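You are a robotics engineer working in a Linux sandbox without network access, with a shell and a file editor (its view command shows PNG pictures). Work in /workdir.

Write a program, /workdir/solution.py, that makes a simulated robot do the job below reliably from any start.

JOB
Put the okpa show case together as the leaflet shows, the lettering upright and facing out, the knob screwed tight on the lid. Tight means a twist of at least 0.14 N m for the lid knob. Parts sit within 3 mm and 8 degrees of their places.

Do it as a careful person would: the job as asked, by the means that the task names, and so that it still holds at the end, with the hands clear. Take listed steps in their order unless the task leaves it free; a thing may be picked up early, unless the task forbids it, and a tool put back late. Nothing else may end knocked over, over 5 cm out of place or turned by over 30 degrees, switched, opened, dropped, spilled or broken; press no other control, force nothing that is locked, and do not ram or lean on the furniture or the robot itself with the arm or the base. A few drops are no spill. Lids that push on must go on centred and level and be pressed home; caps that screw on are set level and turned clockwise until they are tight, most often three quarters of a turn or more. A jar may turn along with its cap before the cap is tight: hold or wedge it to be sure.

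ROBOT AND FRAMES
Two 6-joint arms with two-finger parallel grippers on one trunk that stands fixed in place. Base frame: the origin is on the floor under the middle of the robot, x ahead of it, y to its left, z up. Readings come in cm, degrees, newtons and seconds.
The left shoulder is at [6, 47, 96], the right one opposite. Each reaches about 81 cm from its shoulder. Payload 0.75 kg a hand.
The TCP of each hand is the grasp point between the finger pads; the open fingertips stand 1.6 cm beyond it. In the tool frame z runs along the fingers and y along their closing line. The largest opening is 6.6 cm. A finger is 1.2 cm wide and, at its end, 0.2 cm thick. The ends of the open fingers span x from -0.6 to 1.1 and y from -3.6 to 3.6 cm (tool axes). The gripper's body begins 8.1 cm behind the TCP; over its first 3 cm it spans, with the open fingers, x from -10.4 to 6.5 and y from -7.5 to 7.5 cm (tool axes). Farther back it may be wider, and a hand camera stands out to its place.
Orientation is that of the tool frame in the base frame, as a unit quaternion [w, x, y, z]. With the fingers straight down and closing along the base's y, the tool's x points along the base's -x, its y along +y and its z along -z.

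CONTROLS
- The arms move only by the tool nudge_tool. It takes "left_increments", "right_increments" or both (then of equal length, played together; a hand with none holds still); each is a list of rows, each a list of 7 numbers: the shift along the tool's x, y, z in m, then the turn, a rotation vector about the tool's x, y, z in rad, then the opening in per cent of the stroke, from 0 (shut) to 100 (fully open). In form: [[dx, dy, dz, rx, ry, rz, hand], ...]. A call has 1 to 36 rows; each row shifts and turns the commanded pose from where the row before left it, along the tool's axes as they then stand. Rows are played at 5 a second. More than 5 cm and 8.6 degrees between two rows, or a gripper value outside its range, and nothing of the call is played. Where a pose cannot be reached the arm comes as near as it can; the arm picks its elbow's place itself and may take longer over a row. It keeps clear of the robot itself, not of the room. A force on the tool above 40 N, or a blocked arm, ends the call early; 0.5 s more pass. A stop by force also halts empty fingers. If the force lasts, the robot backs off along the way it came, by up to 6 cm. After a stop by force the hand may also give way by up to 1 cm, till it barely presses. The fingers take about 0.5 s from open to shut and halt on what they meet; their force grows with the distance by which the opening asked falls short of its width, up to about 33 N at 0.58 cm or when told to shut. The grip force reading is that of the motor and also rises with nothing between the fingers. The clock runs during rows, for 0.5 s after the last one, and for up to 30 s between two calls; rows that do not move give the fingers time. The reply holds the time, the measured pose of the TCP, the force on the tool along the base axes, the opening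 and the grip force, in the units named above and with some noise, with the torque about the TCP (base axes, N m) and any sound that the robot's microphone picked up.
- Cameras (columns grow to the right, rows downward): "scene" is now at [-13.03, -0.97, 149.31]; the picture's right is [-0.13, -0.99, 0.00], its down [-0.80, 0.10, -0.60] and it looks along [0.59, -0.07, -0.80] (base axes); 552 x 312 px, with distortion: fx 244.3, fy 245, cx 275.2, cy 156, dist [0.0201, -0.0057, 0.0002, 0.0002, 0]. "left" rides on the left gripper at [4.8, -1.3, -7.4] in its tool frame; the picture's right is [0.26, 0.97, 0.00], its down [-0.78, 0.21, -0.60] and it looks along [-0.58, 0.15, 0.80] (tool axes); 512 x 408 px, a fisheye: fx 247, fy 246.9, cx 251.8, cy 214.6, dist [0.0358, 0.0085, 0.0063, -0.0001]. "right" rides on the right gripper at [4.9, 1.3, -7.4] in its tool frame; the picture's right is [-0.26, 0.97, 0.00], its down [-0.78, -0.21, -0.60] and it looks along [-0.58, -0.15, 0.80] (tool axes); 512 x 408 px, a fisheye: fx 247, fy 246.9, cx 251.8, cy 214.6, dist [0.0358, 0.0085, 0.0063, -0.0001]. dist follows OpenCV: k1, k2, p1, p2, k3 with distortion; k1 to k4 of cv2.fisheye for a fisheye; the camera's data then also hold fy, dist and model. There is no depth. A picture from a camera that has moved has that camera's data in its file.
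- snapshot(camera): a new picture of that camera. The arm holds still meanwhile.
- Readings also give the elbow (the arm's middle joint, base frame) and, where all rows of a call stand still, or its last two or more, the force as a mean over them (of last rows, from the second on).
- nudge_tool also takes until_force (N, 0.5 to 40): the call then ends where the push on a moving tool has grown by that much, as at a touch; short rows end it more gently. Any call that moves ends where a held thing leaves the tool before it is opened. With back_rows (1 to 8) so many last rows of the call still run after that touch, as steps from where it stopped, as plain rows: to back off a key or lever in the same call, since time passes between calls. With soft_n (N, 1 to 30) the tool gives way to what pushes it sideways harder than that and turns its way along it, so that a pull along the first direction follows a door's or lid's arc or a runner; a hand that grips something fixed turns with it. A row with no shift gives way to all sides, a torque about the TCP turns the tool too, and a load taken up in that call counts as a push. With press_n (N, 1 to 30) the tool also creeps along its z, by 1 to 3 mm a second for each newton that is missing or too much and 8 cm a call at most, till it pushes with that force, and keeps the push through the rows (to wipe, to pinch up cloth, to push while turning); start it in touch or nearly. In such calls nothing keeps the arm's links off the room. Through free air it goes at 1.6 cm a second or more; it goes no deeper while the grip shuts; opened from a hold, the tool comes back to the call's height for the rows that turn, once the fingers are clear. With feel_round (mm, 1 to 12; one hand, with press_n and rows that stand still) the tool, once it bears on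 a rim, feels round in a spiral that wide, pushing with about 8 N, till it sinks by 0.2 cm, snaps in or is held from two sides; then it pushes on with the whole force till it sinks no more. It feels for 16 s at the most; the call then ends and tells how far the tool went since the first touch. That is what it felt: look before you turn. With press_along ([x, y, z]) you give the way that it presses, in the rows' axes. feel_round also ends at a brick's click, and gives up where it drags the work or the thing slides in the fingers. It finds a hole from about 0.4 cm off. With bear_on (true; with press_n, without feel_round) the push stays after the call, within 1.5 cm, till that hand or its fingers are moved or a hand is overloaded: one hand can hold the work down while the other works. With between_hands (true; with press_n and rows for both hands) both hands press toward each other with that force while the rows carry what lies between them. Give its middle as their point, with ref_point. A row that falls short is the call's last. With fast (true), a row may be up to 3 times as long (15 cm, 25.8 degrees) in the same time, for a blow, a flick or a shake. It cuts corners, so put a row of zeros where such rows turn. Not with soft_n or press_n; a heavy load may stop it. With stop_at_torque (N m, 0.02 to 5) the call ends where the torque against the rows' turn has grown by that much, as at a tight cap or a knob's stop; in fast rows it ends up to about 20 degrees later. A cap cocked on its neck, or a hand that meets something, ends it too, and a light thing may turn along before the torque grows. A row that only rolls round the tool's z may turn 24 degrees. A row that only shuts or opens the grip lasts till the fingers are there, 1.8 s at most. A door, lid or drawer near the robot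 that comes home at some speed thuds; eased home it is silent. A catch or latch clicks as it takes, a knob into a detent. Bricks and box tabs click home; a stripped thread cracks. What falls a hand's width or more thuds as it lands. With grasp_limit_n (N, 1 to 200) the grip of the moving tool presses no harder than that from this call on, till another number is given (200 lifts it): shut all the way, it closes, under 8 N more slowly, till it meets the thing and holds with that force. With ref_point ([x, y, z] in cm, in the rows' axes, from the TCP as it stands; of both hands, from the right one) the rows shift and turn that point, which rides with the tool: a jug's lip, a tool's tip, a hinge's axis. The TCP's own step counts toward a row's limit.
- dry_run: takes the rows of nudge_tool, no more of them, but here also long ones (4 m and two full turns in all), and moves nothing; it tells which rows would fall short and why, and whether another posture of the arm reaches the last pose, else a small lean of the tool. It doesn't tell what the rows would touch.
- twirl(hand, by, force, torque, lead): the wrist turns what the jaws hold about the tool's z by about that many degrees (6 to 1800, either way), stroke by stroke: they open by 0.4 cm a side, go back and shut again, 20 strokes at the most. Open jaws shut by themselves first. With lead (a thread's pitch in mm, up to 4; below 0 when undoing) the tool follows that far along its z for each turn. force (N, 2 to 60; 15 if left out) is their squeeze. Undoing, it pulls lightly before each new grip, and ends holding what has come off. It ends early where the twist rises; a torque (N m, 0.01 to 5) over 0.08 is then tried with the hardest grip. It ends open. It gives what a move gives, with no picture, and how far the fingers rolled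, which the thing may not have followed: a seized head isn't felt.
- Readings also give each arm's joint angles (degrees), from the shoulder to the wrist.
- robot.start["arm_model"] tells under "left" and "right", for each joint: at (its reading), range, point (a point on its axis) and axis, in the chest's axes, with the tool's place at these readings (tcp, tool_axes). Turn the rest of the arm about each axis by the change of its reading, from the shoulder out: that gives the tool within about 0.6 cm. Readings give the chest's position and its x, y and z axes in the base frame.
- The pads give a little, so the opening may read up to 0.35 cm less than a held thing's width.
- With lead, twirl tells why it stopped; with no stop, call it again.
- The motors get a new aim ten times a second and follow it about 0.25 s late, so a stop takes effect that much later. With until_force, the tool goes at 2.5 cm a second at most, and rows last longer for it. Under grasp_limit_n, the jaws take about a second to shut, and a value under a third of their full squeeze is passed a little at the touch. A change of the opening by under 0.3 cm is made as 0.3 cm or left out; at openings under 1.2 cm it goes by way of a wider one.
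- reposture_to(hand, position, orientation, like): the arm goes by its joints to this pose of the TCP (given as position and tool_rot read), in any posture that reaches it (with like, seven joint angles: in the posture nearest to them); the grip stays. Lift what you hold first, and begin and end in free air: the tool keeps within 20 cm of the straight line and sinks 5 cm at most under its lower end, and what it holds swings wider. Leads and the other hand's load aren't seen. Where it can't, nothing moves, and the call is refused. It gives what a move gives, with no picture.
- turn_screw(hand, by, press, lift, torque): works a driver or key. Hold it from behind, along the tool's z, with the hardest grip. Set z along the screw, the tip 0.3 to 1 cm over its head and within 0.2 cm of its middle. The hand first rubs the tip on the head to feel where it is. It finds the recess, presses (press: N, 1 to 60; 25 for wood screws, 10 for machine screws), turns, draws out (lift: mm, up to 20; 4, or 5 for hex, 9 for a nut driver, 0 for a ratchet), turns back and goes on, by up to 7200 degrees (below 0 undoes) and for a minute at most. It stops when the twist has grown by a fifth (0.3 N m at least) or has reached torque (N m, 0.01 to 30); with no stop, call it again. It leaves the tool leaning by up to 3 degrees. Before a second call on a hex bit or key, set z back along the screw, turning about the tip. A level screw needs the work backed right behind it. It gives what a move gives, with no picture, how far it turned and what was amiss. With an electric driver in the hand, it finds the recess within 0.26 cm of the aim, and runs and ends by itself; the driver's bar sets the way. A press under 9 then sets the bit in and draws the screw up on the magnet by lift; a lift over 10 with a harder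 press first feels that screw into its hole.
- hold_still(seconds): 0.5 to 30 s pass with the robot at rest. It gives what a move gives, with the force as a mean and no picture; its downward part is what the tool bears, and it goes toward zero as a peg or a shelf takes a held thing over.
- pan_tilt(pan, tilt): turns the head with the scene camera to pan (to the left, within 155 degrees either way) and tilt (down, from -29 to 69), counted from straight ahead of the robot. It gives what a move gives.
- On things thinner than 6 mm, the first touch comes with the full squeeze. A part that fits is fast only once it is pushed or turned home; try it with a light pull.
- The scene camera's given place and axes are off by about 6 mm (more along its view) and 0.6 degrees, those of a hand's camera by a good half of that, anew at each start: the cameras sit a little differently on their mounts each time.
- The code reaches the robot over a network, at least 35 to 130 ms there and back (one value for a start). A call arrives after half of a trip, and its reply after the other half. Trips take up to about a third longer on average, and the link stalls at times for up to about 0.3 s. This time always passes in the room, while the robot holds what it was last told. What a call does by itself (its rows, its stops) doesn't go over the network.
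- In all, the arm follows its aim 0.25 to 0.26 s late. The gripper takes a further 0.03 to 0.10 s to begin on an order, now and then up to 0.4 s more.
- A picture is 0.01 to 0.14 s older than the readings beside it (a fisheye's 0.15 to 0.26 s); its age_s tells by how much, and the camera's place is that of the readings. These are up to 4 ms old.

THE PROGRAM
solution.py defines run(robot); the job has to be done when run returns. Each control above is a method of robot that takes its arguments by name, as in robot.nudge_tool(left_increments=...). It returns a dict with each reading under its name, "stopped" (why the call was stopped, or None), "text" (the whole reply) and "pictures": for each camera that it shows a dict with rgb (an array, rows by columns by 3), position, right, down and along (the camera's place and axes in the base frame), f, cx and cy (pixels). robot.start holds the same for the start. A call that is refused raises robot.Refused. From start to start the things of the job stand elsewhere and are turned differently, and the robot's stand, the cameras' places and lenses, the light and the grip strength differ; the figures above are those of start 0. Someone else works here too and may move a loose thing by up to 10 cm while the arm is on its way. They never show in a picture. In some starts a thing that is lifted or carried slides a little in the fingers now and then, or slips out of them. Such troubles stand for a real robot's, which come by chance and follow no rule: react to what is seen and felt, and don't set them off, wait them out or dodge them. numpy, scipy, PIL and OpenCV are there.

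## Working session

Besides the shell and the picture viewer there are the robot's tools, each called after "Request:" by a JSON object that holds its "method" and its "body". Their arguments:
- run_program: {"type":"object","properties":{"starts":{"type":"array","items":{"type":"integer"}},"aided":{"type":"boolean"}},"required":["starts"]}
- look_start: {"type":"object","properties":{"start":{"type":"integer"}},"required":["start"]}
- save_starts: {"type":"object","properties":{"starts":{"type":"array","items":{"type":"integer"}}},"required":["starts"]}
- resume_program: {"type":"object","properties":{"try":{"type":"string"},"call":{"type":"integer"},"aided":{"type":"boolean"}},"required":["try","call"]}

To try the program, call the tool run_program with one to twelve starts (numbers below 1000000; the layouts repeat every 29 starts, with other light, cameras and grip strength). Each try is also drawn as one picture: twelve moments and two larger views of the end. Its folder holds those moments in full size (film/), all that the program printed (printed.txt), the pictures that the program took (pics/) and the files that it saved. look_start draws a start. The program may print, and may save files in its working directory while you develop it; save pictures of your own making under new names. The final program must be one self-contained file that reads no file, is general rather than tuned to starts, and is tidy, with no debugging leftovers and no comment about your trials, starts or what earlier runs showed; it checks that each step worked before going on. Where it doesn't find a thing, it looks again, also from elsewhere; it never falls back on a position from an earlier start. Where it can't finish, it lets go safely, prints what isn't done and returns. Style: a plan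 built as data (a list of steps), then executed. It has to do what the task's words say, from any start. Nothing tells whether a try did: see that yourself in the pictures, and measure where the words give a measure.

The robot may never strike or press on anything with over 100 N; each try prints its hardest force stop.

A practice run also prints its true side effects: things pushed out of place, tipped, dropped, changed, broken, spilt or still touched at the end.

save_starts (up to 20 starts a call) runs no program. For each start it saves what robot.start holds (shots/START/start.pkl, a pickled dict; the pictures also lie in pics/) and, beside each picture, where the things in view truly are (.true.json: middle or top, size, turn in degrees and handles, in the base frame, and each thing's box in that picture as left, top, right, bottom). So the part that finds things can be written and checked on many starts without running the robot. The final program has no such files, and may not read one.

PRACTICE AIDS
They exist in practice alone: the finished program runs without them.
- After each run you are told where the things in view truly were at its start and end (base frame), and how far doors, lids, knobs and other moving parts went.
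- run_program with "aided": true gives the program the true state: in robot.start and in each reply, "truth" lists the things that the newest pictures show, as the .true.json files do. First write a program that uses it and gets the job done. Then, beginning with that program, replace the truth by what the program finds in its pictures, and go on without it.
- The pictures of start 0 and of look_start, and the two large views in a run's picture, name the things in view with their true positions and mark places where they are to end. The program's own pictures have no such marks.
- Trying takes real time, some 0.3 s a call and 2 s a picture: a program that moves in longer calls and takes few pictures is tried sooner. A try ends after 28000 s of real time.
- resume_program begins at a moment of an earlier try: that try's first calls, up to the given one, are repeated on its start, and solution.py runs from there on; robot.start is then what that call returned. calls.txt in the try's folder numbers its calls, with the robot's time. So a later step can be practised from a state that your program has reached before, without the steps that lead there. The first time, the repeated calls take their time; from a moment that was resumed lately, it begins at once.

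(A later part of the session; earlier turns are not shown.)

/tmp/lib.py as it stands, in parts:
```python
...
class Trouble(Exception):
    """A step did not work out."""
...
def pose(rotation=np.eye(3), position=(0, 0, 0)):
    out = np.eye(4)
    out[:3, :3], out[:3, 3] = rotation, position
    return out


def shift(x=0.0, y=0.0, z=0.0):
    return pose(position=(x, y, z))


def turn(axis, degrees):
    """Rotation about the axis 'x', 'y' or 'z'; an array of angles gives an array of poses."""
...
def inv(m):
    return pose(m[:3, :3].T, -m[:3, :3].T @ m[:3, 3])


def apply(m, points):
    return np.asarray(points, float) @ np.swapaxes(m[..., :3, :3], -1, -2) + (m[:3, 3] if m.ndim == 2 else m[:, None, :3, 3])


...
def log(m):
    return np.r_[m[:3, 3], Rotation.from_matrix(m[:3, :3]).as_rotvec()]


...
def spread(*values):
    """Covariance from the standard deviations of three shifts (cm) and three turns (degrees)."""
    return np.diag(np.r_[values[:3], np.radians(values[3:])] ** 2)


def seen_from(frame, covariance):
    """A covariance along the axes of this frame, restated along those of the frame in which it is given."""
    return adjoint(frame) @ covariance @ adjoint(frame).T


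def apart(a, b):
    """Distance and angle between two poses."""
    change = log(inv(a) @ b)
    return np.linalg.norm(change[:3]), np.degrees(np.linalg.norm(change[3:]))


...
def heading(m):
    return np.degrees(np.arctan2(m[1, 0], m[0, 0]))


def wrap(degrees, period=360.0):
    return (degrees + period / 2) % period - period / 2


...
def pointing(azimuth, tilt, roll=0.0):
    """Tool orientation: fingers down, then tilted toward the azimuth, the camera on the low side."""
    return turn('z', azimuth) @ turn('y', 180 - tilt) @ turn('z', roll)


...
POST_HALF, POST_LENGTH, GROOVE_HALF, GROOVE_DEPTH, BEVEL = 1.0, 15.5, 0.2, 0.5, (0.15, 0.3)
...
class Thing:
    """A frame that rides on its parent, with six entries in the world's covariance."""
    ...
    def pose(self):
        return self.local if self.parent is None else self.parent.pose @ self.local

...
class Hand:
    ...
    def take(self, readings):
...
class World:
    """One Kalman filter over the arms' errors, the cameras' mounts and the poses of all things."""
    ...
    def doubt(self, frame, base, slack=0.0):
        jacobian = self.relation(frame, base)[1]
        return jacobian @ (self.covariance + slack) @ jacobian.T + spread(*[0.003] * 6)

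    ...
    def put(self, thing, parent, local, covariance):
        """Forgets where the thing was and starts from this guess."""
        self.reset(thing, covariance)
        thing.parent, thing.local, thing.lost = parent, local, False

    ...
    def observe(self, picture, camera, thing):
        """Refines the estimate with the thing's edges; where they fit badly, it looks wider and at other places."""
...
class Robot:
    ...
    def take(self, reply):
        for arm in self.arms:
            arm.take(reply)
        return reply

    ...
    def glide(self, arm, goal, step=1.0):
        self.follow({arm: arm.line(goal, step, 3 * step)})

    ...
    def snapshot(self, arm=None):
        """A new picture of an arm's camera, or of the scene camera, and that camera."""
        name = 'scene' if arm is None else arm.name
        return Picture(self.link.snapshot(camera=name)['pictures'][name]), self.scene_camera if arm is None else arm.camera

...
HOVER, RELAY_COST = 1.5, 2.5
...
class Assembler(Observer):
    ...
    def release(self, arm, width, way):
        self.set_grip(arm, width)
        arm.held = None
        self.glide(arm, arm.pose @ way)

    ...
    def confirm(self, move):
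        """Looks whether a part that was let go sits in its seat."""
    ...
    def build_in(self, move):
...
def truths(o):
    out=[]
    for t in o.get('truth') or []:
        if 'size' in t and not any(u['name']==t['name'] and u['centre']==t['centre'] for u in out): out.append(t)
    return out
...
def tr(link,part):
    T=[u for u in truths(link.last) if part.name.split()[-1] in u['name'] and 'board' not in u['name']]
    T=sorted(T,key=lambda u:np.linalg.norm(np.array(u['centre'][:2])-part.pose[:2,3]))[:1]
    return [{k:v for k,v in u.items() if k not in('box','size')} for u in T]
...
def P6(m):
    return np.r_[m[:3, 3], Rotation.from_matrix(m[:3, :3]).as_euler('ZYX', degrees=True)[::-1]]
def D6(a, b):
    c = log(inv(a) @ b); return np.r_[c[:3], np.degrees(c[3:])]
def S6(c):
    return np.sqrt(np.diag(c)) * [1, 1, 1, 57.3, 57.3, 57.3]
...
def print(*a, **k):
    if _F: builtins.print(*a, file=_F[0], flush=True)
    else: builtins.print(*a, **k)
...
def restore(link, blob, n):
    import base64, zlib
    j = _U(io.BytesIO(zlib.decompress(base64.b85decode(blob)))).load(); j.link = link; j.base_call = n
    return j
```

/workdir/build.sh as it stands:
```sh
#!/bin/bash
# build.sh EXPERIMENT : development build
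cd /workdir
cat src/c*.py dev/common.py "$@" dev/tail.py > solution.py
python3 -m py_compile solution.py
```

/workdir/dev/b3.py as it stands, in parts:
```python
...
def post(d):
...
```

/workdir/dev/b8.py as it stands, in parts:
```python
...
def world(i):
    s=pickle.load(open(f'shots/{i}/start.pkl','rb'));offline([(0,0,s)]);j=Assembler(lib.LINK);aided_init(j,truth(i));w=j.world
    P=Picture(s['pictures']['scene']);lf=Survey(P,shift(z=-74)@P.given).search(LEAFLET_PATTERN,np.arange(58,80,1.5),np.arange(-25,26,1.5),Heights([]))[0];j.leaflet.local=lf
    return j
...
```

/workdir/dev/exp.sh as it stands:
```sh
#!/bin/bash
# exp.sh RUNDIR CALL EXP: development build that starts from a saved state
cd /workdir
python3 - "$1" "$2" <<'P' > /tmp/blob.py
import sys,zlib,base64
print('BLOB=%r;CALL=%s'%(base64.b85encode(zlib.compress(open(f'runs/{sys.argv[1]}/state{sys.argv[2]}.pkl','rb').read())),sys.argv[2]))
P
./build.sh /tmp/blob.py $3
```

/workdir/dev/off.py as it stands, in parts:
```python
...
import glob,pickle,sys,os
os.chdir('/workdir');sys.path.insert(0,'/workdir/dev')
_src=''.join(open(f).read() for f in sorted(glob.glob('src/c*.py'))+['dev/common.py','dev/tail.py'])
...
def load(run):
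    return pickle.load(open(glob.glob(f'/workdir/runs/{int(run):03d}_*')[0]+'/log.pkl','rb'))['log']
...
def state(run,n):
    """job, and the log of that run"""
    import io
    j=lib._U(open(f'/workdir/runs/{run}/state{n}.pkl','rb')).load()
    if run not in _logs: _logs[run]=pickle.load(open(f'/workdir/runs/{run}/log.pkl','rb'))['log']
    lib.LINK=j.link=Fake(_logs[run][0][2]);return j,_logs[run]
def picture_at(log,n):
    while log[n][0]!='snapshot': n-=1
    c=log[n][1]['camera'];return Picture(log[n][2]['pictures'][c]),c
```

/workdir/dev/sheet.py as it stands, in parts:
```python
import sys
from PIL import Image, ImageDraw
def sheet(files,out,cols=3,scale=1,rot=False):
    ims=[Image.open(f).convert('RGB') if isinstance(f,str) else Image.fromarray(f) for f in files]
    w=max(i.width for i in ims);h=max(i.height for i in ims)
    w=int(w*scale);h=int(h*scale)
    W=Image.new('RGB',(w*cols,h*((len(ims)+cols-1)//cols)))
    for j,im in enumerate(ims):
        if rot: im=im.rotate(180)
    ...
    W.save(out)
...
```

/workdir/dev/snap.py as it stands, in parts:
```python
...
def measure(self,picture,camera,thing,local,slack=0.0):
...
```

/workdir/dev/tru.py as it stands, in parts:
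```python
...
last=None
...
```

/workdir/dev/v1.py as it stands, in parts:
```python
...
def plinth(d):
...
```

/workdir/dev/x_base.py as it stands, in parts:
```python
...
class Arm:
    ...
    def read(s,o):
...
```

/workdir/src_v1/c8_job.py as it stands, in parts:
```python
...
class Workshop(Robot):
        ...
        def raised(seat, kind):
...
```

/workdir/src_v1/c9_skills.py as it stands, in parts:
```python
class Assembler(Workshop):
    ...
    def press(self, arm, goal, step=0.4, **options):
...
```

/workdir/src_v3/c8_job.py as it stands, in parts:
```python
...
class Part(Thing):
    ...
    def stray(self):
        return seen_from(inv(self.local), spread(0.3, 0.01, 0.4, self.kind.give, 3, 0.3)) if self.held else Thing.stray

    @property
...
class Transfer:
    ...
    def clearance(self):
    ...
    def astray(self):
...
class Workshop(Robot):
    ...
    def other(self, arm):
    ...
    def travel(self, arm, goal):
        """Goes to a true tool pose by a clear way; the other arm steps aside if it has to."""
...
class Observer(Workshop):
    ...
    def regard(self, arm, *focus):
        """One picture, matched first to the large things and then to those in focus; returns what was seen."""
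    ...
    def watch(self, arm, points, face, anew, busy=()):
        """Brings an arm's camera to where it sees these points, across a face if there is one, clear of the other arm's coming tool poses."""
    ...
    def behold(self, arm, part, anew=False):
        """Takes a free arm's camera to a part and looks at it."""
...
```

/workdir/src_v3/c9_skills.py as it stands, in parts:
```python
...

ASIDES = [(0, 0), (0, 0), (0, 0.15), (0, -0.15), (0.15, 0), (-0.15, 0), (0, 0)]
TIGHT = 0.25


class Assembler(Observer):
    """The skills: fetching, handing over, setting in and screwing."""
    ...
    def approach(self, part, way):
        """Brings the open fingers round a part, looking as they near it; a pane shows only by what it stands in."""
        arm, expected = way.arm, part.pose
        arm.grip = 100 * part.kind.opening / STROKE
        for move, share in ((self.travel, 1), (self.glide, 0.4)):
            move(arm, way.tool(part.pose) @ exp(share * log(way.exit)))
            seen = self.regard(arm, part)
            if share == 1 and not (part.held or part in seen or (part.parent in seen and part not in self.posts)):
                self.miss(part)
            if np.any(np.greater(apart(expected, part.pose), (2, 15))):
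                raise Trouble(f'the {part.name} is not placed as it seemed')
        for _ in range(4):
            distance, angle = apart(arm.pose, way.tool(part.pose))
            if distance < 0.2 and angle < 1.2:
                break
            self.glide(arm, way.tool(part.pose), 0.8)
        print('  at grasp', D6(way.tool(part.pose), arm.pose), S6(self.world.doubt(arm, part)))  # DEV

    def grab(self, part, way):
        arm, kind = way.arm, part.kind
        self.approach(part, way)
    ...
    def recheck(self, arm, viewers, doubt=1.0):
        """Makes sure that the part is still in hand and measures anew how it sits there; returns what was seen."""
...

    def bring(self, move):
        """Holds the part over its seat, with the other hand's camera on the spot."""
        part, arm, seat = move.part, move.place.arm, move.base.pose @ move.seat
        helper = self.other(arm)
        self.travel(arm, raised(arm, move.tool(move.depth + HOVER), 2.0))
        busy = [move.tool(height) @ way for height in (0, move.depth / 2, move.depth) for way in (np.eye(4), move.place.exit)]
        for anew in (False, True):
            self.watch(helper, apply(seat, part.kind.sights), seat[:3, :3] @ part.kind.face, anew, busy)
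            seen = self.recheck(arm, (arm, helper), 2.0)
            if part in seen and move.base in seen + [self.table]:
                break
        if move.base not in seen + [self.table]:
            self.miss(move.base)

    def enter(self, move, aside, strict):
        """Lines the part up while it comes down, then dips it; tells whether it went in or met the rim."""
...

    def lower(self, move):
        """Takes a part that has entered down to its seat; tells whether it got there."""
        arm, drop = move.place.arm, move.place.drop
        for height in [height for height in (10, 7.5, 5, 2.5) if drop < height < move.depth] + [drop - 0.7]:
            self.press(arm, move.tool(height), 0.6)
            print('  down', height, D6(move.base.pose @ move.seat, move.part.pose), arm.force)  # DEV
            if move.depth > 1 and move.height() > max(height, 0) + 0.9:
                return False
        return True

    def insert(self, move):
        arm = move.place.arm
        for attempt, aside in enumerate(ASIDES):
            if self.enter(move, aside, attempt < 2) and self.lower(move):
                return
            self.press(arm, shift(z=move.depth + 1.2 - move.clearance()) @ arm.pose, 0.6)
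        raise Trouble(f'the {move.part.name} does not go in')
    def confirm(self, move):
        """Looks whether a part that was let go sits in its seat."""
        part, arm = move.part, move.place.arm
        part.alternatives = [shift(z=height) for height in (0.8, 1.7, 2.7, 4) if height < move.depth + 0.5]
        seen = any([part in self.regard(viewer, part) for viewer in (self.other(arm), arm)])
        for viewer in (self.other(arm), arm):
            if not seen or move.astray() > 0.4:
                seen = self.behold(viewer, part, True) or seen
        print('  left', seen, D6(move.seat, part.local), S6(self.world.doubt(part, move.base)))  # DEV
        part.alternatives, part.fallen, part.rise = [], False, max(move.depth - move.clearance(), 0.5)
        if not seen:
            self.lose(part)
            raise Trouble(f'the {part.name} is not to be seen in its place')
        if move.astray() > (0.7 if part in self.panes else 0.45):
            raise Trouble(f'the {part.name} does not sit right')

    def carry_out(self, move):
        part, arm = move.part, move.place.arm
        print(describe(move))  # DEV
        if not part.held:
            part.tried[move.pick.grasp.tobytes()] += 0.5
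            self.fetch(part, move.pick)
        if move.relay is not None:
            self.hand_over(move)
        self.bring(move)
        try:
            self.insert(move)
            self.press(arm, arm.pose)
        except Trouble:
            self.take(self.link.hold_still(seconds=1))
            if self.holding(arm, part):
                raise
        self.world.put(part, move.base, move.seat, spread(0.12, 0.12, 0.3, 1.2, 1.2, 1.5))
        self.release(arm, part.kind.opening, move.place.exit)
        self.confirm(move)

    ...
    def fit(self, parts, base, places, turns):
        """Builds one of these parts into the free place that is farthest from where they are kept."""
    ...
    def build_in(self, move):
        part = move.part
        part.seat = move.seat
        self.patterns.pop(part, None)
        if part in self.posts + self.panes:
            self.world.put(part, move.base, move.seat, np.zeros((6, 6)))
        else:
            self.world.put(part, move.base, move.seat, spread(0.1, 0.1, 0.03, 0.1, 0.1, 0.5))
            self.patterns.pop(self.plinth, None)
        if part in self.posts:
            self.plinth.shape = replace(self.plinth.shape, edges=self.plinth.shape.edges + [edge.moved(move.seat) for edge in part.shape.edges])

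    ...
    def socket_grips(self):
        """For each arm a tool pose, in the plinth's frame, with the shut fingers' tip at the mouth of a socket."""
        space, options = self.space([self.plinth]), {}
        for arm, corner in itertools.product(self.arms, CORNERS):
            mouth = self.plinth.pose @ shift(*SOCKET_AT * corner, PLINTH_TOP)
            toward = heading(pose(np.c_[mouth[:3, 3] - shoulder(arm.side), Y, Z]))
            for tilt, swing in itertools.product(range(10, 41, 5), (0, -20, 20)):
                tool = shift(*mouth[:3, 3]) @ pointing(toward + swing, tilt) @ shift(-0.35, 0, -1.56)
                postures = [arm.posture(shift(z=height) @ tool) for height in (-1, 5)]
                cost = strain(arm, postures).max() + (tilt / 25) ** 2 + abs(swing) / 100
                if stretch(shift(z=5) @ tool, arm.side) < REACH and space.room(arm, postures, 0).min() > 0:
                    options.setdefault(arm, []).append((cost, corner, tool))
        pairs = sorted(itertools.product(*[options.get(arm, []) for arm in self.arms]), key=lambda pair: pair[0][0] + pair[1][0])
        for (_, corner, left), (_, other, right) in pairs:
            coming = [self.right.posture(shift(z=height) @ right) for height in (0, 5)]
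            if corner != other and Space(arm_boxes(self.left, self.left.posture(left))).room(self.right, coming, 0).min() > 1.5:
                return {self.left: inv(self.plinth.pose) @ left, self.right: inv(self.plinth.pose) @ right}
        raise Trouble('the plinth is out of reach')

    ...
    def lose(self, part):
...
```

```bash
cd /workdir && python3 - <<'E'
import re
def sub(f,a,b):
    s=open(f).read();assert s.count(a)==1,(f,a,s.count(a));open(f,'w').write(s.replace(a,b))
f='src/c9_skills.py'
sub(f,'''ASIDES = [(0, 0), (0, 0), (0, 0.15), (0, -0.15), (0.15, 0), (-0.15, 0), (0, 0)]
TIGHT = 0.25
''','''ASIDES = [(0, 0), (0, 0), (0, 0.15), (0, -0.15), (0.15, 0), (-0.15, 0), (0, 0)]
LET_GO, IN_GROOVES = spread(0.12, 0.12, 0.3, 1.2, 1.2, 1.5), spread(0.12, 0.04, 0.3, 0.2, 1, 0.3)
LEANING, LAID_IN = spread(0.08, 0.08, 0.06, 2, 2, 1.5), spread(0.1, 0.1, 0.03, 0.1, 0.1, 0.5)
TIGHT = 0.25
''')
sub(f,'''            self.glide(arm, way.tool(part.pose), 0.8)
        print(''','''            self.glide(arm, way.tool(part.pose), 0.8)
            print('   short', apart(arm.pose, way.tool(part.pose))[0].round(2))  # DEV
            if apart(arm.pose, way.tool(part.pose))[0] > 1.2:
                raise Trouble(f'the fingers meet something on their way to the {part.name}')
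        print(''')
sub(f,'''        part, arm, seat = move.part, move.place.arm, move.base.pose @ move.seat
        helper = self.other(arm)
        self.travel(arm, raised(arm, move.tool(move.depth + HOVER), 2.0))
        busy = [move.tool(height) @ way for height in (0, move.depth / 2, move.depth) for way in (np.eye(4), move.place.exit)]
        for anew in (False, True):
            self.watch(helper, apply(seat, part.kind.sights), seat[:3, :3] @ part.kind.face, anew, busy)
            seen = self.recheck(arm, (arm, helper), 2.0)
''','''        part, arm = move.part, move.place.arm
        self.travel(arm, raised(arm, move.tool(move.depth + HOVER), 2.0))
        for anew in (False, True):
            self.attend(move, anew)
            seen = self.recheck(arm, (arm, self.other(arm)), 2.0)
''')
sub(f,'''    def bring(self, move):
''','''    def attend(self, move, anew):
        """Brings the camera of the free hand to bear on the seat."""
        kind, seat = move.part.kind, move.base.pose @ move.seat
        busy = [move.tool(height) @ way for height in (0, move.depth / 2, move.depth) for way in (np.eye(4), move.place.exit) if move.part.held]
        self.watch(self.other(move.place.arm), apply(seat, kind.sights), seat[:3, :3] @ kind.face, anew, busy)

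    def bring(self, move):
''')
sub(f,'''    def lower(self, move):
        """Takes a part that has entered down to its seat; tells whether it got there."""
        arm, drop = move.place.arm, move.place.drop
        for height in [height for height in (10, 7.5, 5, 2.5) if drop < height < move.depth] + [drop - 0.7]:
            self.press(arm, move.tool(height), 0.6)
            print('  down', height, D6(move.base.pose @ move.seat, move.part.pose), arm.force)  # DEV
            if move.depth > 1 and move.height() > max(height, 0) + 0.9:
                return False
        return True

    def insert(self, move):
        arm = move.place.arm
        for attempt, aside in enumerate(ASIDES):
            if self.enter(move, aside, attempt < 2) and self.lower(move):
                return
''','''    def glazing(self, move):
        return move.part in self.panes and move.base is self.plinth

    def splayed(self, move):
        """Whether the posts at a pane's ends lean apart, as they do when an end has missed its groove."""
        posts = sorted(self.posts, key=lambda post: apart(post.local, move.seat)[0])[:2]
        for look in range(3):
            if look:
                self.attend(move, True)
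            picture, camera = self.snapshot(self.other(move.place.arm))
            self.world.observe(picture, camera, self.plinth)
            fits = [self.world.measure(picture, camera, post, post.local) for post in posts]
            print('  fits', [fit and round(fit.share, 2) for fit in fits])  # DEV
            if all(fit is not None and fit.good for fit in fits):
                first, second = (apply(inv(fit.camera), POST_LENGTH * Z) for fit in fits)
                print('  splay %.2f' % (np.linalg.norm(first - second) - apart(posts[0].local, posts[1].local)[0]), move.part.held, [(t['centre'], t['tilt']) for p in posts for t in tr(self.link, p)])  # DEV
                return np.linalg.norm(first - second) > apart(posts[0].local, posts[1].local)[0] + 0.8
        return False

    def ease_in(self, move, height):
        """Small twists let the end of a pane snap into a groove that it has missed; tells whether both ends are in."""
        for twist in (2, 2.7):
            if not self.splayed(move):
                return True
            seat = move.base.pose @ move.seat
            for angle in (twist, -twist, 0):
                self.press(move.place.arm, seat @ turn('z', angle) @ inv(seat) @ move.tool(height), 0.1)
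        return not self.splayed(move)

    def lower(self, move, strict):
        """Takes a part that has entered down to its seat; tells whether it got there."""
        arm, last = move.place.arm, move.place.drop - 0.7
        for height in (10, 7.5, 5, 2.3) if self.glazing(move) else (last,):
            self.press(arm, move.tool(height), 0.6)
            print('  down', height, D6(move.base.pose @ move.seat, move.part.pose), arm.force)  # DEV
            if move.depth > 1 and move.height() > max(height, 0) + 0.9:
                return False
        if self.glazing(move):
            if not self.ease_in(move, height) and strict:
                return False
            self.press(arm, move.tool(max(last, 0.3)), 0.6)
        return True

    def insert(self, move):
        arm = move.place.arm
        for attempt, aside in enumerate(ASIDES):
            if self.enter(move, aside, attempt < 2) and self.lower(move, attempt < 4):
                return
''')
sub(f,'''        part.alternatives = [shift(z=height) for height in (0.8, 1.7, 2.7, 4) if height < move.depth + 0.5]
        seen = any([part in self.regard(viewer, part) for viewer in (self.other(arm), arm)])
        for viewer in (self.other(arm), arm):
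            if not seen or move.astray() > 0.4:
                seen = self.behold(viewer, part, True) or seen
        print('  left', seen, D6(move.seat, part.local), S6(self.world.doubt(part, move.base)))  # DEV
        part.alternatives, part.fallen, part.rise = [], False, max(move.depth - move.clearance(), 0.5)
        if not seen:
            self.lose(part)
            raise Trouble(f'the {part.name} is not to be seen in its place')
        if move.astray() > (0.7 if part in self.panes else 0.45):
            raise Trouble(f'the {part.name} does not sit right')
''','''        if self.glazing(move) and self.splayed(move):
            self.world.put(part, move.base, shift(z=1.2) @ move.seat, IN_GROOVES)
            part.rise = move.depth - 1
            raise Trouble(f'the {part.name} is wedged between the posts')
        opaque = part not in self.panes
        part.alternatives = [shift(z=height) for height in (0.8, 1.7) if opaque and height < move.depth + 0.5]
        seen = any([part in self.regard(viewer, part) for viewer in (self.other(arm), arm)])
        for viewer in (self.other(arm), arm):
            if not seen or (opaque and move.astray() > 0.4):
                seen = self.behold(viewer, part, True) or seen
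        print('  left', seen, D6(move.seat, part.local), S6(self.world.doubt(part, move.base)))  # DEV
        part.alternatives, part.fallen, part.rise = [], False, max(move.depth - move.clearance(), 0.5)
        if not seen:
            self.lose(part)
            raise Trouble(f'the {part.name} is not to be seen in its place')
        if opaque and move.astray() > 0.45:
            raise Trouble(f'the {part.name} does not sit right')
''')
sub(f,'''move.seat, spread(0.12, 0.12, 0.3, 1.2, 1.2, 1.5))
        self.release''','''move.seat, IN_GROOVES if self.glazing(move) else LET_GO)
        self.release''')
sub(f,'''        if part in self.posts + self.panes:
            self.world.put(part, move.base, move.seat, np.zeros((6, 6)))
        else:
            self.world.put(part, move.base, move.seat, spread(0.1, 0.1, 0.03, 0.1, 0.1, 0.5))
            self.patterns.pop(self.plinth, None)
''','''        self.world.put(part, move.base, move.seat, LEANING if part in self.posts + self.panes else LAID_IN)
        if part is self.frame:
            self.patterns.pop(self.plinth, None)
''')
sub(f,'''                tool = shift(*mouth[:3, 3]) @ pointing(toward + swing, tilt) @ shift(-0.35, 0, -1.56)
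''','''                square = wrap(toward + swing - heading(mouth), 90)
                tool = shift(*mouth[:3, 3]) @ pointing(toward + swing, tilt, square) @ shift(-0.35, 0, -1.56)
''')
f='src/c8_job.py'
sub(f,'''        return seen_from(inv(self.local), spread(0.3, 0.01, 0.4, self.kind.give, 3, 0.3)) if self.held else Thing.stray
''','''        """A part may have slid between the pads; a standing pane can only have moved along its slots."""
        if self.held:
            return seen_from(inv(self.local), spread(0.3, 0.01, 0.4, self.kind.give, 3, 0.3))
        return Thing.stray if self.shape.screens else spread(0.3, 0.02, 0, 0, 0, 0.1)
''')
E
grep -h "^[a-z ]*pane .*cost" runs/017_*/dev.txt | grep -o " d[0-9]$\|drop [0-9]\|via" | sort | uniq -c; cat dev/snap.py | head -50
```

```text
     52  d0
      6  d1
      2  d2
      2  d3
      1 drop 1
      1 drop 2
     12 via
"""snap.py RUNDIR n... : exact replay with the run's own solution.py; saves state{n}.pkl (with job.move) and /tmp/m_RUN.pkl"""
import sys,glob,pickle,os,types
os.chdir('/workdir');run=sys.argv[1];want=set(map(int,sys.argv[2:]))
code=open(f'runs/{run}/solution.py').read()
m=types.ModuleType('lib');sys.modules['lib']=m;exec(compile(code,'lib','exec'),m.__dict__)
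LOG=pickle.load(open(f'runs/{run}/log.pkl','rb'))['log']
class End(BaseException): pass
class Ref(Exception): pass
cp=m.checkpoint
class L:
    Refused=Ref;start=LOG[0][2];n=0
    def __getattr__(s,name):
        def f(**k):
            if L.n in want:
                fr=sys._getframe();job=mv=None
                while fr:
                    job=fr.f_locals.get('job',job);mv=mv or fr.f_locals.get('move') if isinstance(fr.f_locals.get('move'),m.Transfer) else mv;fr=fr.f_back
                job.move=mv;d=os.getcwd();os.chdir(f'/workdir/runs/{run}');pickle.dump=pd;cp(job);pickle.dump=lambda *a:None;os.chdir(d)
            L.n+=1
            if L.n>=len(LOG) or LOG[L.n][0]!=name or (want and L.n>max(want)): raise End()
            return LOG[L.n][2]
        return f
REC=[];old=m.World.measure;om=m.match;cur={}
def measure(self,picture,camera,thing,local,slack=0.0):
    cur.update(name=thing.name,held=isinstance(thing.parent,m.Arm),own=thing.parent is camera.parent,wide=not isinstance(slack,float),same=local is thing.local,parent=thing.parent.name,pose=thing.pose,why=[f.name for f in m.traceback.extract_stack()][-8:-3]);return old(self,picture,camera,thing,local,slack)
def match(picture,shape,guess,cov,solids):
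    r=om(picture,shape,guess,cov,solids)
    if r is not None and cur['same']:
        n=L.n
        while LOG[n][0]!='snapshot': n-=1
        REC.append(dict(cur,n=n,cam=LOG[n][1]['camera'],edges=len(shape.edges),guess=guess,cov=cov,solids=solids,camera=r.camera,share=r.share,good=r.good,count=r.found.sum()))
    return r
m.World.measure=measure;m.match=match;m.checkpoint=lambda j:None
os.makedirs('/tmp/rp_'+run,exist_ok=True);os.chdir('/tmp/rp_'+run);pd=pickle.dump;pickle.dump=lambda *a:None
try: m.run(L())
except End: pass
if not want: pd(REC,open(f'/tmp/m_{run}.pkl','wb'))
print(run,L.n,len(LOG),len(REC))
```

```bash
cd /workdir && cat > dev/y2.py <<'E'
def main(link):
    job = restore(link, BLOB, CALL); move = job.move; arm = move.place.arm; part = move.part
    for post in job.posts: job.world.put(post, job.plinth, post.seat, LEANING)
    ok = job.lower(move, True); builtins.print('lower', ok)
    job.press(arm, arm.pose)
    job.world.put(part, move.base, move.seat, IN_GROOVES)
    job.release(arm, part.kind.opening, move.place.exit)
    job.confirm(move); job.build_in(move)
    builtins.print(tr(link, part))
E
dev/exp.sh 017_start27 379 dev/y2.py
```

```text
(no output)
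```

Request:
{"method": "resume_program", "body": {"try": "017_start27", "call": 379, "aided": true}}

```text
start 27: the program ran to its end; ended at 688 s after 16 calls; force stops 0; side effects: none; picture: runs/019_start27/film.png
truly, at the start (base frame, cm): show case plinth middle [49.7, -0.4, 75.3], turned -23.0 degrees; corner post middle [59.3, 41.2, 82.6], turned 91.0 degrees; corner post middle [59.3, 35.2, 82.6], turned -89.0 degrees; corner post middle [59.4, 29.2, 82.6], turned -179.0 degrees; corner post middle [59.5, 23.2, 82.6], turned 1.0 degrees; top frame middle [41.4, 30.4, 75.8], turned -89.0 degrees; lettered pane middle [50.7, -32.5, 81.2], turned -83.0 degrees; short pane middle [54.3, -32.0, 81.2], turned -83.0 degrees; short pane middle [58.0, -31.5, 81.2], turned -83.0 degrees; long plain pane middle [61.7, -31.1, 81.2], turned -83.0 degrees; show case lid middle [39.4, -33.9, 76.8], turned -83.0 degrees; lid knob middle [41.4, 29.9, 76.1], turned 91.0 degrees; pane board middle [47.1, -32.9, 75.5], turned -83.0 degrees; post board middle [46.9, 30.5, 75.3], turned -89.0 degrees
truly, at the end (base frame, cm): show case plinth middle [41.0, 5.1, 75.3], turned -1.0 degrees; corner post middle [53.0, 12.8, 82.4], turned 179.0 degrees; corner post middle [28.9, -2.5, 82.4], turned -1.0 degrees; corner post middle [52.7, -3.2, 82.4], turned 89.0 degrees; corner post middle [29.4, 13.4, 82.4], turned -91.0 degrees; top frame middle [41.4, 30.4, 75.8], turned -89.0 degrees; lettered pane middle [40.6, -2.6, 84.1], turned -1.0 degrees; short pane middle [29.1, 5.5, 82.9], turned -92.0 degrees; short pane middle [52.9, 4.7, 82.9], turned -91.0 degrees; long plain pane middle [41.3, 13.1, 82.9], turned -1.0 degrees; show case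 lid middle [39.2, -33.9, 76.8], turned -83.0 degrees; lid knob middle [41.4, 29.9, 76.1], turned 91.0 degrees; pane board middle [46.9, -33.0, 75.5], turned -83.0 degrees; post board middle [46.9, 30.5, 75.3], turned -89.0 degrees; show case leaflet middle [80.6, -7.7, 87.3], turned -79.0 degrees
lower True
[{'name': 'lettered pane', 'centre': [40.6, -2.6, 84.1], 'yaw': -1.0, 'tilt': 0, 'foot_top_z': [77.8, 90.4]}]
```

```bash
cd /workdir && cat runs/019_start27/dev.txt | cut -c1-250; python3 dev/lv.py runs/019_start27 2 1
```

```text
  down 10 [ 0.11 -0.02 10.02  0.04 -0.14  0.08] [ 0.   0.7 -0.4]
  down 7.5 [ 0.09  0.03  7.48  0.09 -0.03 -0.25] [0.2 1.3 0.6]
  down 5 [ 0.03  0.11  4.98  0.08 -0.04  0.26] [-0.3 -0.4  1.3]
  down 2.3 [-0.11 -0.02  2.05 -0.13  0.09 -0.19] [-2.3 -1.8  0.5]
   wide 5 l plinth same 0.65 [-0.19  0.17  0.24 -0.09 -0.08 -0.81]
  fits [np.float64(0.94), np.float64(0.76)]
  splay 0.69 True [([52.6, -3.2, 82.4], 3), ([29.1, -2.5, 82.4], 2)]
   wide 10 l plinth same 0.62 [-0.15  0.11  0.13  0.02 -0.23 -0.46]
  fits [np.float64(0.92), np.float64(0.79)]
  splay 0.79 False [([52.7, -3.2, 82.4], 3), ([28.9, -2.5, 82.4], 3)]
   wide 11 l lid same 0.68 [ 0.28  0.08 -0.51  0.    0.34  0.15]
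   see 11 l lettered pane 0.16 10 False
   wide 14 l pane board same 0.71 [-0.53 -0.05 -0.07  0.04 -0.02 -0.6 ]
   see 14 l lettered pane 0.16 12 False
   wide 16 r lettered pane same 0.97 [-0.09  0.34  1.18  0.54  0.1   0.42]
  left True [-0.    0.    0.68  0.01  0.33  0.12] [0.32 0.04 0.19 0.2  0.52 0.3 ]
[(5, 'l'), (10, 'l'), (11, 'l'), (12, 'r'), (14, 'l'), (16, 'r')]
```

```bash
cd /workdir && export OMP_NUM_THREADS=1 && cat > dev/m3.py <<'E'
import sys;sys.path.insert(0,'/workdir/dev')
from off import *
job,_=state('017_start27',379);log=pickle.load(open('runs/019_start27/log.pkl','rb'))['log'];move=job.move
World.seen=World.jumped=lambda *a:None
posts=sorted(job.posts,key=lambda p:apart(p.local,move.seat)[0])[:2]
for n in (5,10):
    job.take(log[n-1][2]);pic,c=picture_at(log,n);cam=job.left.camera
    if n==10: job.world.put(move.part,job.plinth,move.seat,IN_GROOVES)
    for foot,lean in((.08,2),(.15,2),(.15,3),(.3,3)):
        for p in posts: job.world.put(p,job.plinth,p.seat,spread(foot,foot,.06,lean,lean,1.5))
        fits=[job.world.measure(pic,cam,p,p.local) for p in posts]
        T=[inv(job.plinth.pose@move.seat)@cam.pose@inv(f.camera) for f in fits]
        print(n,foot,lean,[round(f.share,2) for f in fits],[t[:3,3] for t in T],[np.degrees(t[:2,2]) for t in T],'tops %.2f'%(np.linalg.norm(apply(T[0],15.5*Z)-apply(T[1],15.5*Z))-23))
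    print(D6(job.plinth.pose@move.seat,cam.pose))
E
python3 dev/m3.py; python3 dev/lv.py runs/019_start27 2 1.3 -o 5 10
```

```text
5 0.08 2 [np.float64(0.92), np.float64(0.73)] [array([11.45, -0.09, -2.02]), array([-11.49,  -0.  ,  -2.02])] [array([2.68, 0.09]), array([-1.74,  0.06])] tops 1.14
5 0.15 2 [np.float64(0.94), np.float64(0.73)] [array([11.46, -0.13, -2.02]), array([-11.48,  -0.01,  -2.02])] [array([2.67, 0.29]), array([-1.77,  0.07])] tops 1.14
5 0.15 3 [np.float64(0.93), np.float64(0.73)] [array([11.44, -0.12, -2.03]), array([-11.48,  -0.01,  -2.02])] [array([2.81, 0.19]), array([-1.8 ,  0.06])] tops 1.17
5 0.3 3 [np.float64(0.94), np.float64(0.72)] [array([11.47, -0.16, -2.03]), array([-11.48,  -0.01,  -2.02])] [array([2.68, 0.39]), array([-1.82,  0.09])] tops 1.16
[-7.31 20.29 28.81 94.1  30.06 10.66]
10 0.08 2 [np.float64(0.91), np.float64(0.81)] [array([11.44, -0.11, -2.03]), array([-11.48,  -0.01,  -2.04])] [array([2.84, 0.13]), array([-3.  ,  0.25])] tops 1.51
10 0.15 2 [np.float64(0.93), np.float64(0.8)] [array([11.44, -0.16, -2.03]), array([-11.47,  -0.02,  -2.04])] [array([2.88, 0.37]), array([-3.05,  0.29])] tops 1.52
10 0.15 3 [np.float64(0.92), np.float64(0.79)] [array([11.42, -0.14, -2.04]), array([-11.46,  -0.02,  -2.05])] [array([3.03, 0.25]), array([-3.11,  0.27])] tops 1.54
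10 0.3 3 [np.float64(0.94), np.float64(0.78)] [array([11.44, -0.19, -2.04]), array([-11.46,  -0.04,  -2.05])] [array([2.93, 0.47]), array([-3.13,  0.35])] tops 1.54
[-7.31 20.26 28.8  94.13 29.89 10.6 ]
```

View /workdir/pics/a.png

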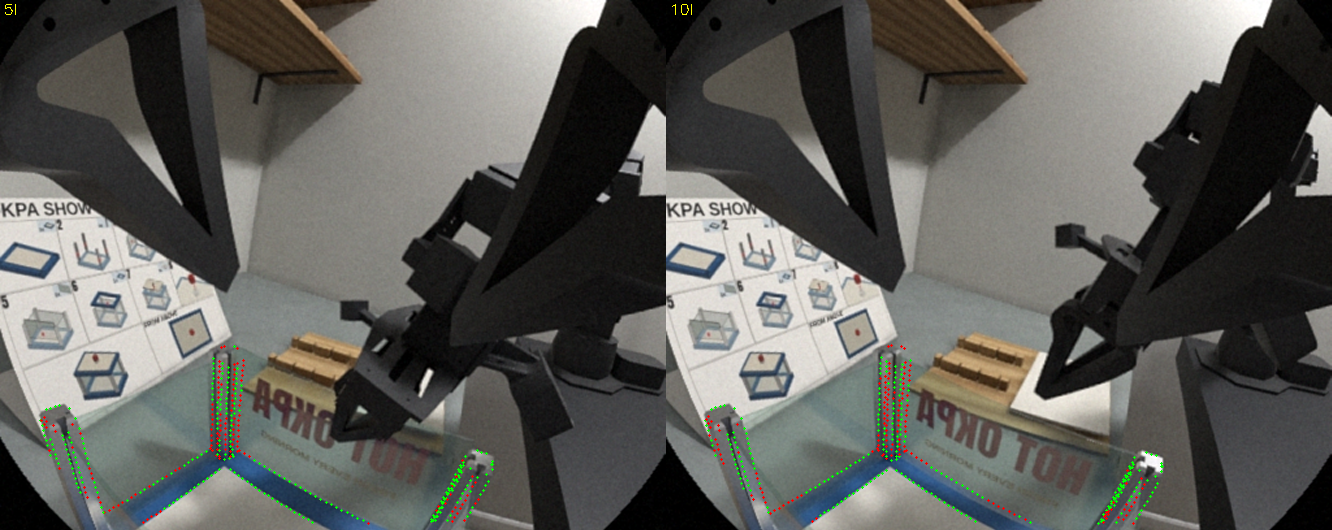

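```bash
cd /workdir && python3 - <<'E'
def sub(f,a,b):
    s=open(f).read();assert s.count(a)==1,(f,a,s.count(a));open(f,'w').write(s.replace(a,b))
f='src/c9_skills.py'
s=open(f).read();a=s.index("            self.world.observe(picture, camera, self.plinth)\n            fits");b=s.index("        return False\n\n    def ease_in")
s=s[:a]+'''            fits = [self.world.measure(picture, camera, post, post.local) for post in posts]
            print('  fits', [fit and float(round(fit.share, 2)) for fit in fits])  # DEV
            if all(fit is not None and fit.good for fit in fits):
                first, second = (apply(inv(fit.camera), [0 * Z, POST_LENGTH * Z]) for fit in fits)
                feet, tops = np.linalg.norm(first - second, axis=1)
                print('  splay %.2f' % (tops - feet), move.part.held, [(t['centre'], t['tilt']) for p in posts for t in tr(self.link, p)])  # DEV
                return tops - feet > 0.8
'''+s[b:]
open(f,'w').write(s)
sub(f,'LEANING, LAID_IN = spread(0.08, 0.08, 0.06, 2, 2, 1.5)','LEANING, LAID_IN = spread(0.12, 0.12, 0.06, 2.5, 2.5, 1.5)')
E
dev/exp.sh 017_start27 379 dev/y2.py
```

```text
(no output)
```

Request:
{"method": "resume_program", "body": {"try": "017_start27", "call": 379, "aided": true}}

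```text
start 27: the program ran to its end; ended at 683 s after 17 calls; force stops 0; side effects: none; picture: runs/020_start27/film.png
truly, at the start (base frame, cm): show case plinth middle [49.7, -0.4, 75.3], turned -23.0 degrees; corner post middle [59.3, 41.2, 82.6], turned 91.0 degrees; corner post middle [59.3, 35.2, 82.6], turned -89.0 degrees; corner post middle [59.4, 29.2, 82.6], turned -179.0 degrees; corner post middle [59.5, 23.2, 82.6], turned 1.0 degrees; top frame middle [41.4, 30.4, 75.8], turned -89.0 degrees; lettered pane middle [50.7, -32.5, 81.2], turned -83.0 degrees; short pane middle [54.3, -32.0, 81.2], turned -83.0 degrees; short pane middle [58.0, -31.5, 81.2], turned -83.0 degrees; long plain pane middle [61.7, -31.1, 81.2], turned -83.0 degrees; show case lid middle [39.4, -33.9, 76.8], turned -83.0 degrees; lid knob middle [41.4, 29.9, 76.1], turned 91.0 degrees; pane board middle [47.1, -32.9, 75.5], turned -83.0 degrees; post board middle [46.9, 30.5, 75.3], turned -89.0 degrees
truly, at the end (base frame, cm): show case plinth middle [41.0, 5.1, 75.3], turned -1.0 degrees; corner post middle [53.0, 12.8, 82.4], turned 179.0 degrees; corner post middle [29.0, -2.6, 82.4], turned -1.0 degrees; corner post middle [52.7, -3.4, 82.4], turned 89.0 degrees; corner post middle [29.5, 13.4, 82.4], turned -92.0 degrees; top frame middle [41.4, 30.4, 75.8], turned -89.0 degrees; lettered pane middle [40.6, -2.8, 84.5], turned -1.0 degrees; short pane middle [29.2, 5.5, 82.9], turned -92.0 degrees; short pane middle [52.8, 4.7, 82.9], turned -91.0 degrees; long plain pane middle [41.3, 13.1, 82.9], turned -1.0 degrees; show case lid middle [39.2, -33.9, 76.8], turned -83.0 degrees; lid knob middle [41.4, 29.9, 76.1], turned 91.0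 degrees; post board middle [46.9, 30.5, 75.3], turned -89.0 degrees; pane board middle [46.9, -33.0, 75.5], turned -83.0 degrees
lower False
17 Trouble('the lettered pane is wedged between the posts')
```

```bash
cd /workdir && cat runs/020_start27/dev.txt | cut -c1-250 | head -30; python3 dev/tru.py 20 27 0 17 "lettered pane" 2>&1 | cut -c1-200 | tail -12; python3 - <<'E'
import sys;sys.path.insert(0,'/workdir/dev')
from off import *
log=load(20)
for n,(c,k,o) in enumerate(log):
    print(n,c,o.get('right_position'),P6(pose(Rotation.from_quat(np.roll(o['right_tool_rot'],-1)).as_matrix()))[3:] if 'right_tool_rot' in o else '',o.get('right_contact_force'),o.get('right_ft_torque'))
E
```

```text
  down 10 [ 0.12 -0.02  9.98  0.04 -0.14  0.08] [ 0.   0.7 -0.4]
  down 7.5 [ 0.08  0.03  7.47  0.07 -0.01 -0.13] [0.2 1.3 0.6]
  down 5 [ 0.05  0.07  4.97 -0.04 -0.16  0.24] [-0.1 -0.4  1.2]
  down 2.3 [-0.1   0.01  2.25 -0.16 -0.03 -0.07] [-1.  -0.8  0.9]
  fits [0.94, 0.77]
  splay 1.09 True [([52.6, -3.2, 82.4], 3), ([29.1, -2.5, 82.4], 2)]
  fits [0.93, 0.8]
  splay 1.21 True [([52.6, -3.2, 82.4], 3), ([29.1, -2.5, 82.4], 2)]
  fits [0.92, 0.81]
  splay 1.26 True [([52.6, -3.4, 82.4], 3), ([29.1, -2.4, 82.4], 2)]
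  fits [0.93, 0.84]
  splay 1.55 False [([52.7, -3.4, 82.4], 4), ([29.0, -2.6, 82.4], 3)]
Traceback (most recent call last):
  File "solution.py", line 2244, in run
    try: globals().get('main', _run)(LINK)
         ~~~~~~~~~~~~~~~~~~~~~~~~~~~^^^^^^
  File "solution.py", line 2197, in main
    job.confirm(move); job.build_in(move)
    ~~~~~~~~~~~^^^^^^
  File "solution.py", line 1898, in confirm
    raise Trouble(f'the {part.name} is wedged between the posts')
<run_path>.Trouble: the lettered pane is wedged between the posts

5 pan [40.6, -2.7, 85.3] -1 0
17 pan [40.6, -2.8, 84.5] -1 1
0 start [40.04, -3.3, 98.08] [178.14 -21.76  -4.31] [1.0, 2.1, 0.7] [-0.06, 0.01, -0.03]
1 nudge_tool [40.12, -3.22, 96.31] [177.85 -21.65  -4.03] [0.0, 0.7, -0.4] [-0.09, 0.06, 0.02]
2 nudge_tool [40.1, -3.18, 93.8] [177.85 -21.52  -4.02] [0.2, 1.3, 0.6] [-0.11, 0.11, 0.04]
3 nudge_tool [40.03, -3.14, 91.3] [177.74 -21.63  -3.42] [-0.1, -0.4, 1.2] [-0.1, 0.08, 0.05]
4 nudge_tool [39.9, -3.16, 88.61] [177.64 -21.52  -3.52] [-1.0, -0.8, 0.9] [-0.08, 0.05, 0.01]
5 snapshot None  None None
6 nudge_tool [39.89, -3.11, 88.57] [177.9  -21.34  -1.24] [2.4, 5.5, -1.2] [-0.04, 0.04, -0.08]
7 nudge_tool [39.95, -3.11, 88.61] [177.54 -21.46  -4.9 ] [-3.7, -6.1, 1.0] [-0.12, 0.09, 0.28]
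8 nudge_tool [39.95, -3.13, 88.54] [177.71 -21.4   -3.3 ] [1.9, 5.3, -1.8] [-0.1, 0.05, 0.01]
9 snapshot None  None None
10 nudge_tool [39.94, -3.12, 88.54] [177.69 -21.33  -0.73] [2.2, 3.4, -2.6] [0.0, 0.07, -0.12]
11 nudge_tool [40.0, -3.19, 88.61] [177.18 -21.6   -5.41] [-3.3, -5.2, -1.3] [-0.12, 0.04, 0.26]
12 nudge_tool [39.94, -3.15, 88.53] [177.51 -21.52  -3.49] [2.4, 4.7, -1.4] [-0.12, 0.04, -0.06]
13 snapshot None  None None
14 nudge_tool [39.96, -3.22, 88.54] [177.49 -21.52  -3.37] [-0.5, -1.3, -1.2] [0.06, 0.07, 0.02]
15 nudge_tool [40.04, -3.15, 88.6] [177.84 -21.76  -3.32] [0.4, 0.9, -0.1] [-0.02, 0.04, 0.0]
16 nudge_tool [37.56, -3.17, 95.84] [178.02 -22.21  -3.58] [0.4, 1.3, -1.8] [0.06, -0.05, -0.03]
17 snapshot None  None None
```

```bash
cd /workdir && cat > dev/y3.py <<'E'
def show(job, tag):
    job.snapshot(None)
    T = truths(job.link.last)
    print(tag, ' | '.join('%s %s y%.0f t%s' % (t['name'].split()[-1][:3], t['centre'], t['yaw'], t['tilt']) for t in T if t['name'] in ('corner post', 'lettered pane', 'show case plinth') and (t['centre'][1] < 6)), job.right.force)
def main(link):
    job = restore(link, BLOB, CALL); move = job.move; arm = move.place.arm; part = move.part
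    for post in job.posts: job.world.put(post, job.plinth, post.seat, LEANING)
    job.splayed(move)
    for h in (10, 7.5, 5, 2.3):
        job.press(arm, move.tool(h), 0.6); show(job, h); job.splayed(move)
    job.press(arm, shift(z=move.depth + 1.2 - move.clearance()) @ arm.pose, 0.6)
    show(job, 'out'); job.splayed(move)
    print(job.enter(move, (0, 0), True)); show(job, 'in')
    for h in (10, 7.5, 5, 2.3):
        job.press(arm, move.tool(h), 0.6); show(job, h); job.splayed(move)
E
dev/exp.sh 017_start27 379 dev/y3.py
```

```text
(no output)
```

Request:
{"method": "resume_program", "body": {"try": "017_start27", "call": 379, "aided": true}}

```text
start 27: the program ran to its end; ended at 698 s after 40 calls; force stops 0; side effects: case front is still touched; case front does not stay where it was left; picture: runs/021_start27/film.png
truly, at the start (base frame, cm): show case plinth middle [49.7, -0.4, 75.3], turned -23.0 degrees; corner post middle [59.3, 41.2, 82.6], turned 91.0 degrees; corner post middle [59.3, 35.2, 82.6], turned -89.0 degrees; corner post middle [59.4, 29.2, 82.6], turned -179.0 degrees; corner post middle [59.5, 23.2, 82.6], turned 1.0 degrees; top frame middle [41.4, 30.4, 75.8], turned -89.0 degrees; lettered pane middle [50.7, -32.5, 81.2], turned -83.0 degrees; short pane middle [54.3, -32.0, 81.2], turned -83.0 degrees; short pane middle [58.0, -31.5, 81.2], turned -83.0 degrees; long plain pane middle [61.7, -31.1, 81.2], turned -83.0 degrees; show case lid middle [39.4, -33.9, 76.8], turned -83.0 degrees; lid knob middle [41.4, 29.9, 76.1], turned 91.0 degrees; pane board middle [47.1, -32.9, 75.5], turned -83.0 degrees; post board middle [46.9, 30.5, 75.3], turned -89.0 degrees
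truly, at the end (base frame, cm): show case plinth middle [41.0, 5.1, 75.3], turned -1.0 degrees; corner post middle [52.7, 12.8, 82.3], turned 179.0 degrees; corner post middle [29.3, -2.5, 82.4], turned -1.0 degrees; corner post middle [52.3, -3.1, 82.4], turned 88.0 degrees; corner post middle [29.7, 13.4, 82.3], turned -92.0 degrees; top frame middle [41.4, 30.4, 75.8], turned -89.0 degrees; lettered pane middle [40.9, -2.7, 85.3], turned -2.0 degrees; short pane middle [29.5, 5.5, 82.9], turned -91.0 degrees; short pane middle [52.6, 4.8, 82.9], turned -92.0 degrees; long plain pane middle [41.3, 13.1, 82.9], turned -1.0 degrees; show case lid middle [39.2, -33.9, 76.8], turned -83.0 degrees; lid knob middle [41.4, 29.9, 76.1], turned 91.0 degrees; pane board middle [46.9, -33.0, 75.5], turned -83.0 degrees; post board middle [46.9, 30.5, 75.3], turned -89.0 degrees; show case leaflet middle [80.6, -7.7, 87.3], turned -79.0 degrees
```

```bash
cd /workdir; cat runs/021_start27/dev.txt | grep -v fits | cut -c1-220
```

```text
  splay 0.21 True [([52.5, -3.2, 82.4], 2), ([29.3, -2.5, 82.4], 0)]
10 pli [41.0, 5.1, 75.3] y-1 t0 | pos [29.3, -2.5, 82.4] y0 t1 | pos [52.6, -3.2, 82.4] y89 t2 | pan [40.8, -2.7, 93.1] y-1 t0 [ 0.   0.6 -0.4]
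  splay 0.55 True [([52.6, -3.2, 82.4], 2), ([29.3, -2.5, 82.4], 1)]
7.5 pli [41.0, 5.1, 75.3] y-1 t0 | pos [29.3, -2.5, 82.4] y0 t1 | pos [52.6, -3.2, 82.4] y89 t3 | pan [40.8, -2.7, 90.5] y-1 t0 [0.1 1.5 0.6]
  splay 0.55 True [([52.6, -3.2, 82.4], 3), ([29.3, -2.5, 82.4], 1)]
5 pli [41.0, 5.1, 75.3] y-1 t0 | pos [29.3, -2.5, 82.4] y0 t0 | pos [52.6, -3.2, 82.4] y89 t3 | pan [40.7, -2.7, 87.9] y-1 t0 [-0.7 -1.5  0.3]
  splay 0.65 True [([52.6, -3.2, 82.4], 3), ([29.3, -2.5, 82.4], 0)]
2.3 pli [41.0, 5.1, 75.3] y-1 t0 | pos [29.1, -2.5, 82.4] y-1 t2 | pos [52.6, -3.2, 82.4] y89 t3 | pan [40.6, -2.7, 85.3] y-1 t0 [-1.2  0.9  1.3]
  splay 1.17 True [([52.6, -3.2, 82.4], 3), ([29.1, -2.5, 82.4], 2)]
out pli [41.0, 5.1, 75.3] y-1 t0 | pos [29.3, -2.6, 82.3] y-1 t0 | pos [52.4, -3.2, 82.4] y89 t1 | pan [40.5, -2.7, 97.7] y-1 t1 [-2.4 -5.1 -3. ]
  splay 0.24 True [([52.4, -3.2, 82.4], 1), ([29.3, -2.6, 82.3], 0)]
  in hand moved [-0.2  -0.02  0.08  0.21  0.35 -0.37] [0.06 0.04 0.05 0.32 0.21 0.36] 0.23
   line [ 0.08 -0.04 14.36  0.05 -0.09 -0.21]
   line [-0.02  0.01 14.08  0.12  0.12 -0.24]
  felt [-0.07 -0.02 12.64  0.09  0.29 -0.18] -0.80 [ 3.5  5.2 -0.4]
   wide 25 l plinth same 0.71 [ 0.02 -0.05  0.   -0.18  0.22 -0.39]
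  in hand moved [ 0.   -0.   -0.02 -0.27 -0.1   0.11] [0.12 0.04 0.11 0.45 0.31 0.46] 0.23
  dip [-0.06 -0.06 12.63  0.29  0.18  0.21] 0.10 -0.84 [ 3.5  5.2 -0.4]
  felt [-0.08 -0.12 11.4   0.16  0.08  0.27] -2.09 [2.7 5.9 0.1]
   wide 27 l plinth same 0.79 [-0.02 -0.    0.01 -0.2   0.35 -0.16]
  in hand moved [ 0.04 -0.    0.01 -0.16 -0.01 -0.11] [0.15 0.04 0.14 0.6  0.37 0.49] 0.23
  dip [-0.13 -0.08 11.39  0.35  0.09  0.22] 0.13 -2.09 [2.7 5.9 0.1]
True
in pli [41.0, 5.1, 75.3] y-1 t0 | pos [29.3, -2.6, 82.3] y-1 t0 | pos [52.5, -3.2, 82.4] y89 t1 | pan [40.7, -2.9, 94.5] y-1 t1 [2.7 5.9 0.1]
10 pli [41.0, 5.1, 75.3] y-1 t0 | pos [29.3, -2.5, 82.4] y-1 t0 | pos [52.3, -3.2, 82.4] y89 t0 | pan [40.9, -2.8, 93.0] y-2 t0 [ 0.4 -0.1 -0.3]
  splay -0.11 True [([52.3, -3.2, 82.4], 0), ([29.3, -2.5, 82.4], 0)]
7.5 pli [41.0, 5.1, 75.3] y-1 t0 | pos [29.3, -2.5, 82.4] y-1 t1 | pos [52.3, -3.2, 82.4] y88 t0 | pan [40.9, -2.7, 90.5] y-2 t0 [ 0.  -0.2  1.1]
  splay -0.11 True [([52.3, -3.2, 82.4], 0), ([29.3, -2.5, 82.4], 1)]
5 pli [41.0, 5.1, 75.3] y-1 t0 | pos [29.3, -2.5, 82.4] y-1 t0 | pos [52.3, -3.1, 82.3] y88 t0 | pan [40.9, -2.8, 87.8] y-2 t0 [1.2 0.9 0.3]
  splay -0.20 True [([52.3, -3.1, 82.3], 0), ([29.3, -2.5, 82.4], 0)]
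2.3 pli [41.0, 5.1, 75.3] y-1 t0 | pos [29.3, -2.5, 82.4] y-1 t1 | pos [52.3, -3.1, 82.4] y88 t0 | pan [40.9, -2.7, 85.3] y-2 t0 [ 0.2 -0.1  0.7]
  splay 0.40 True [([52.3, -3.1, 82.4], 0), ([29.3, -2.5, 82.4], 1)]
```

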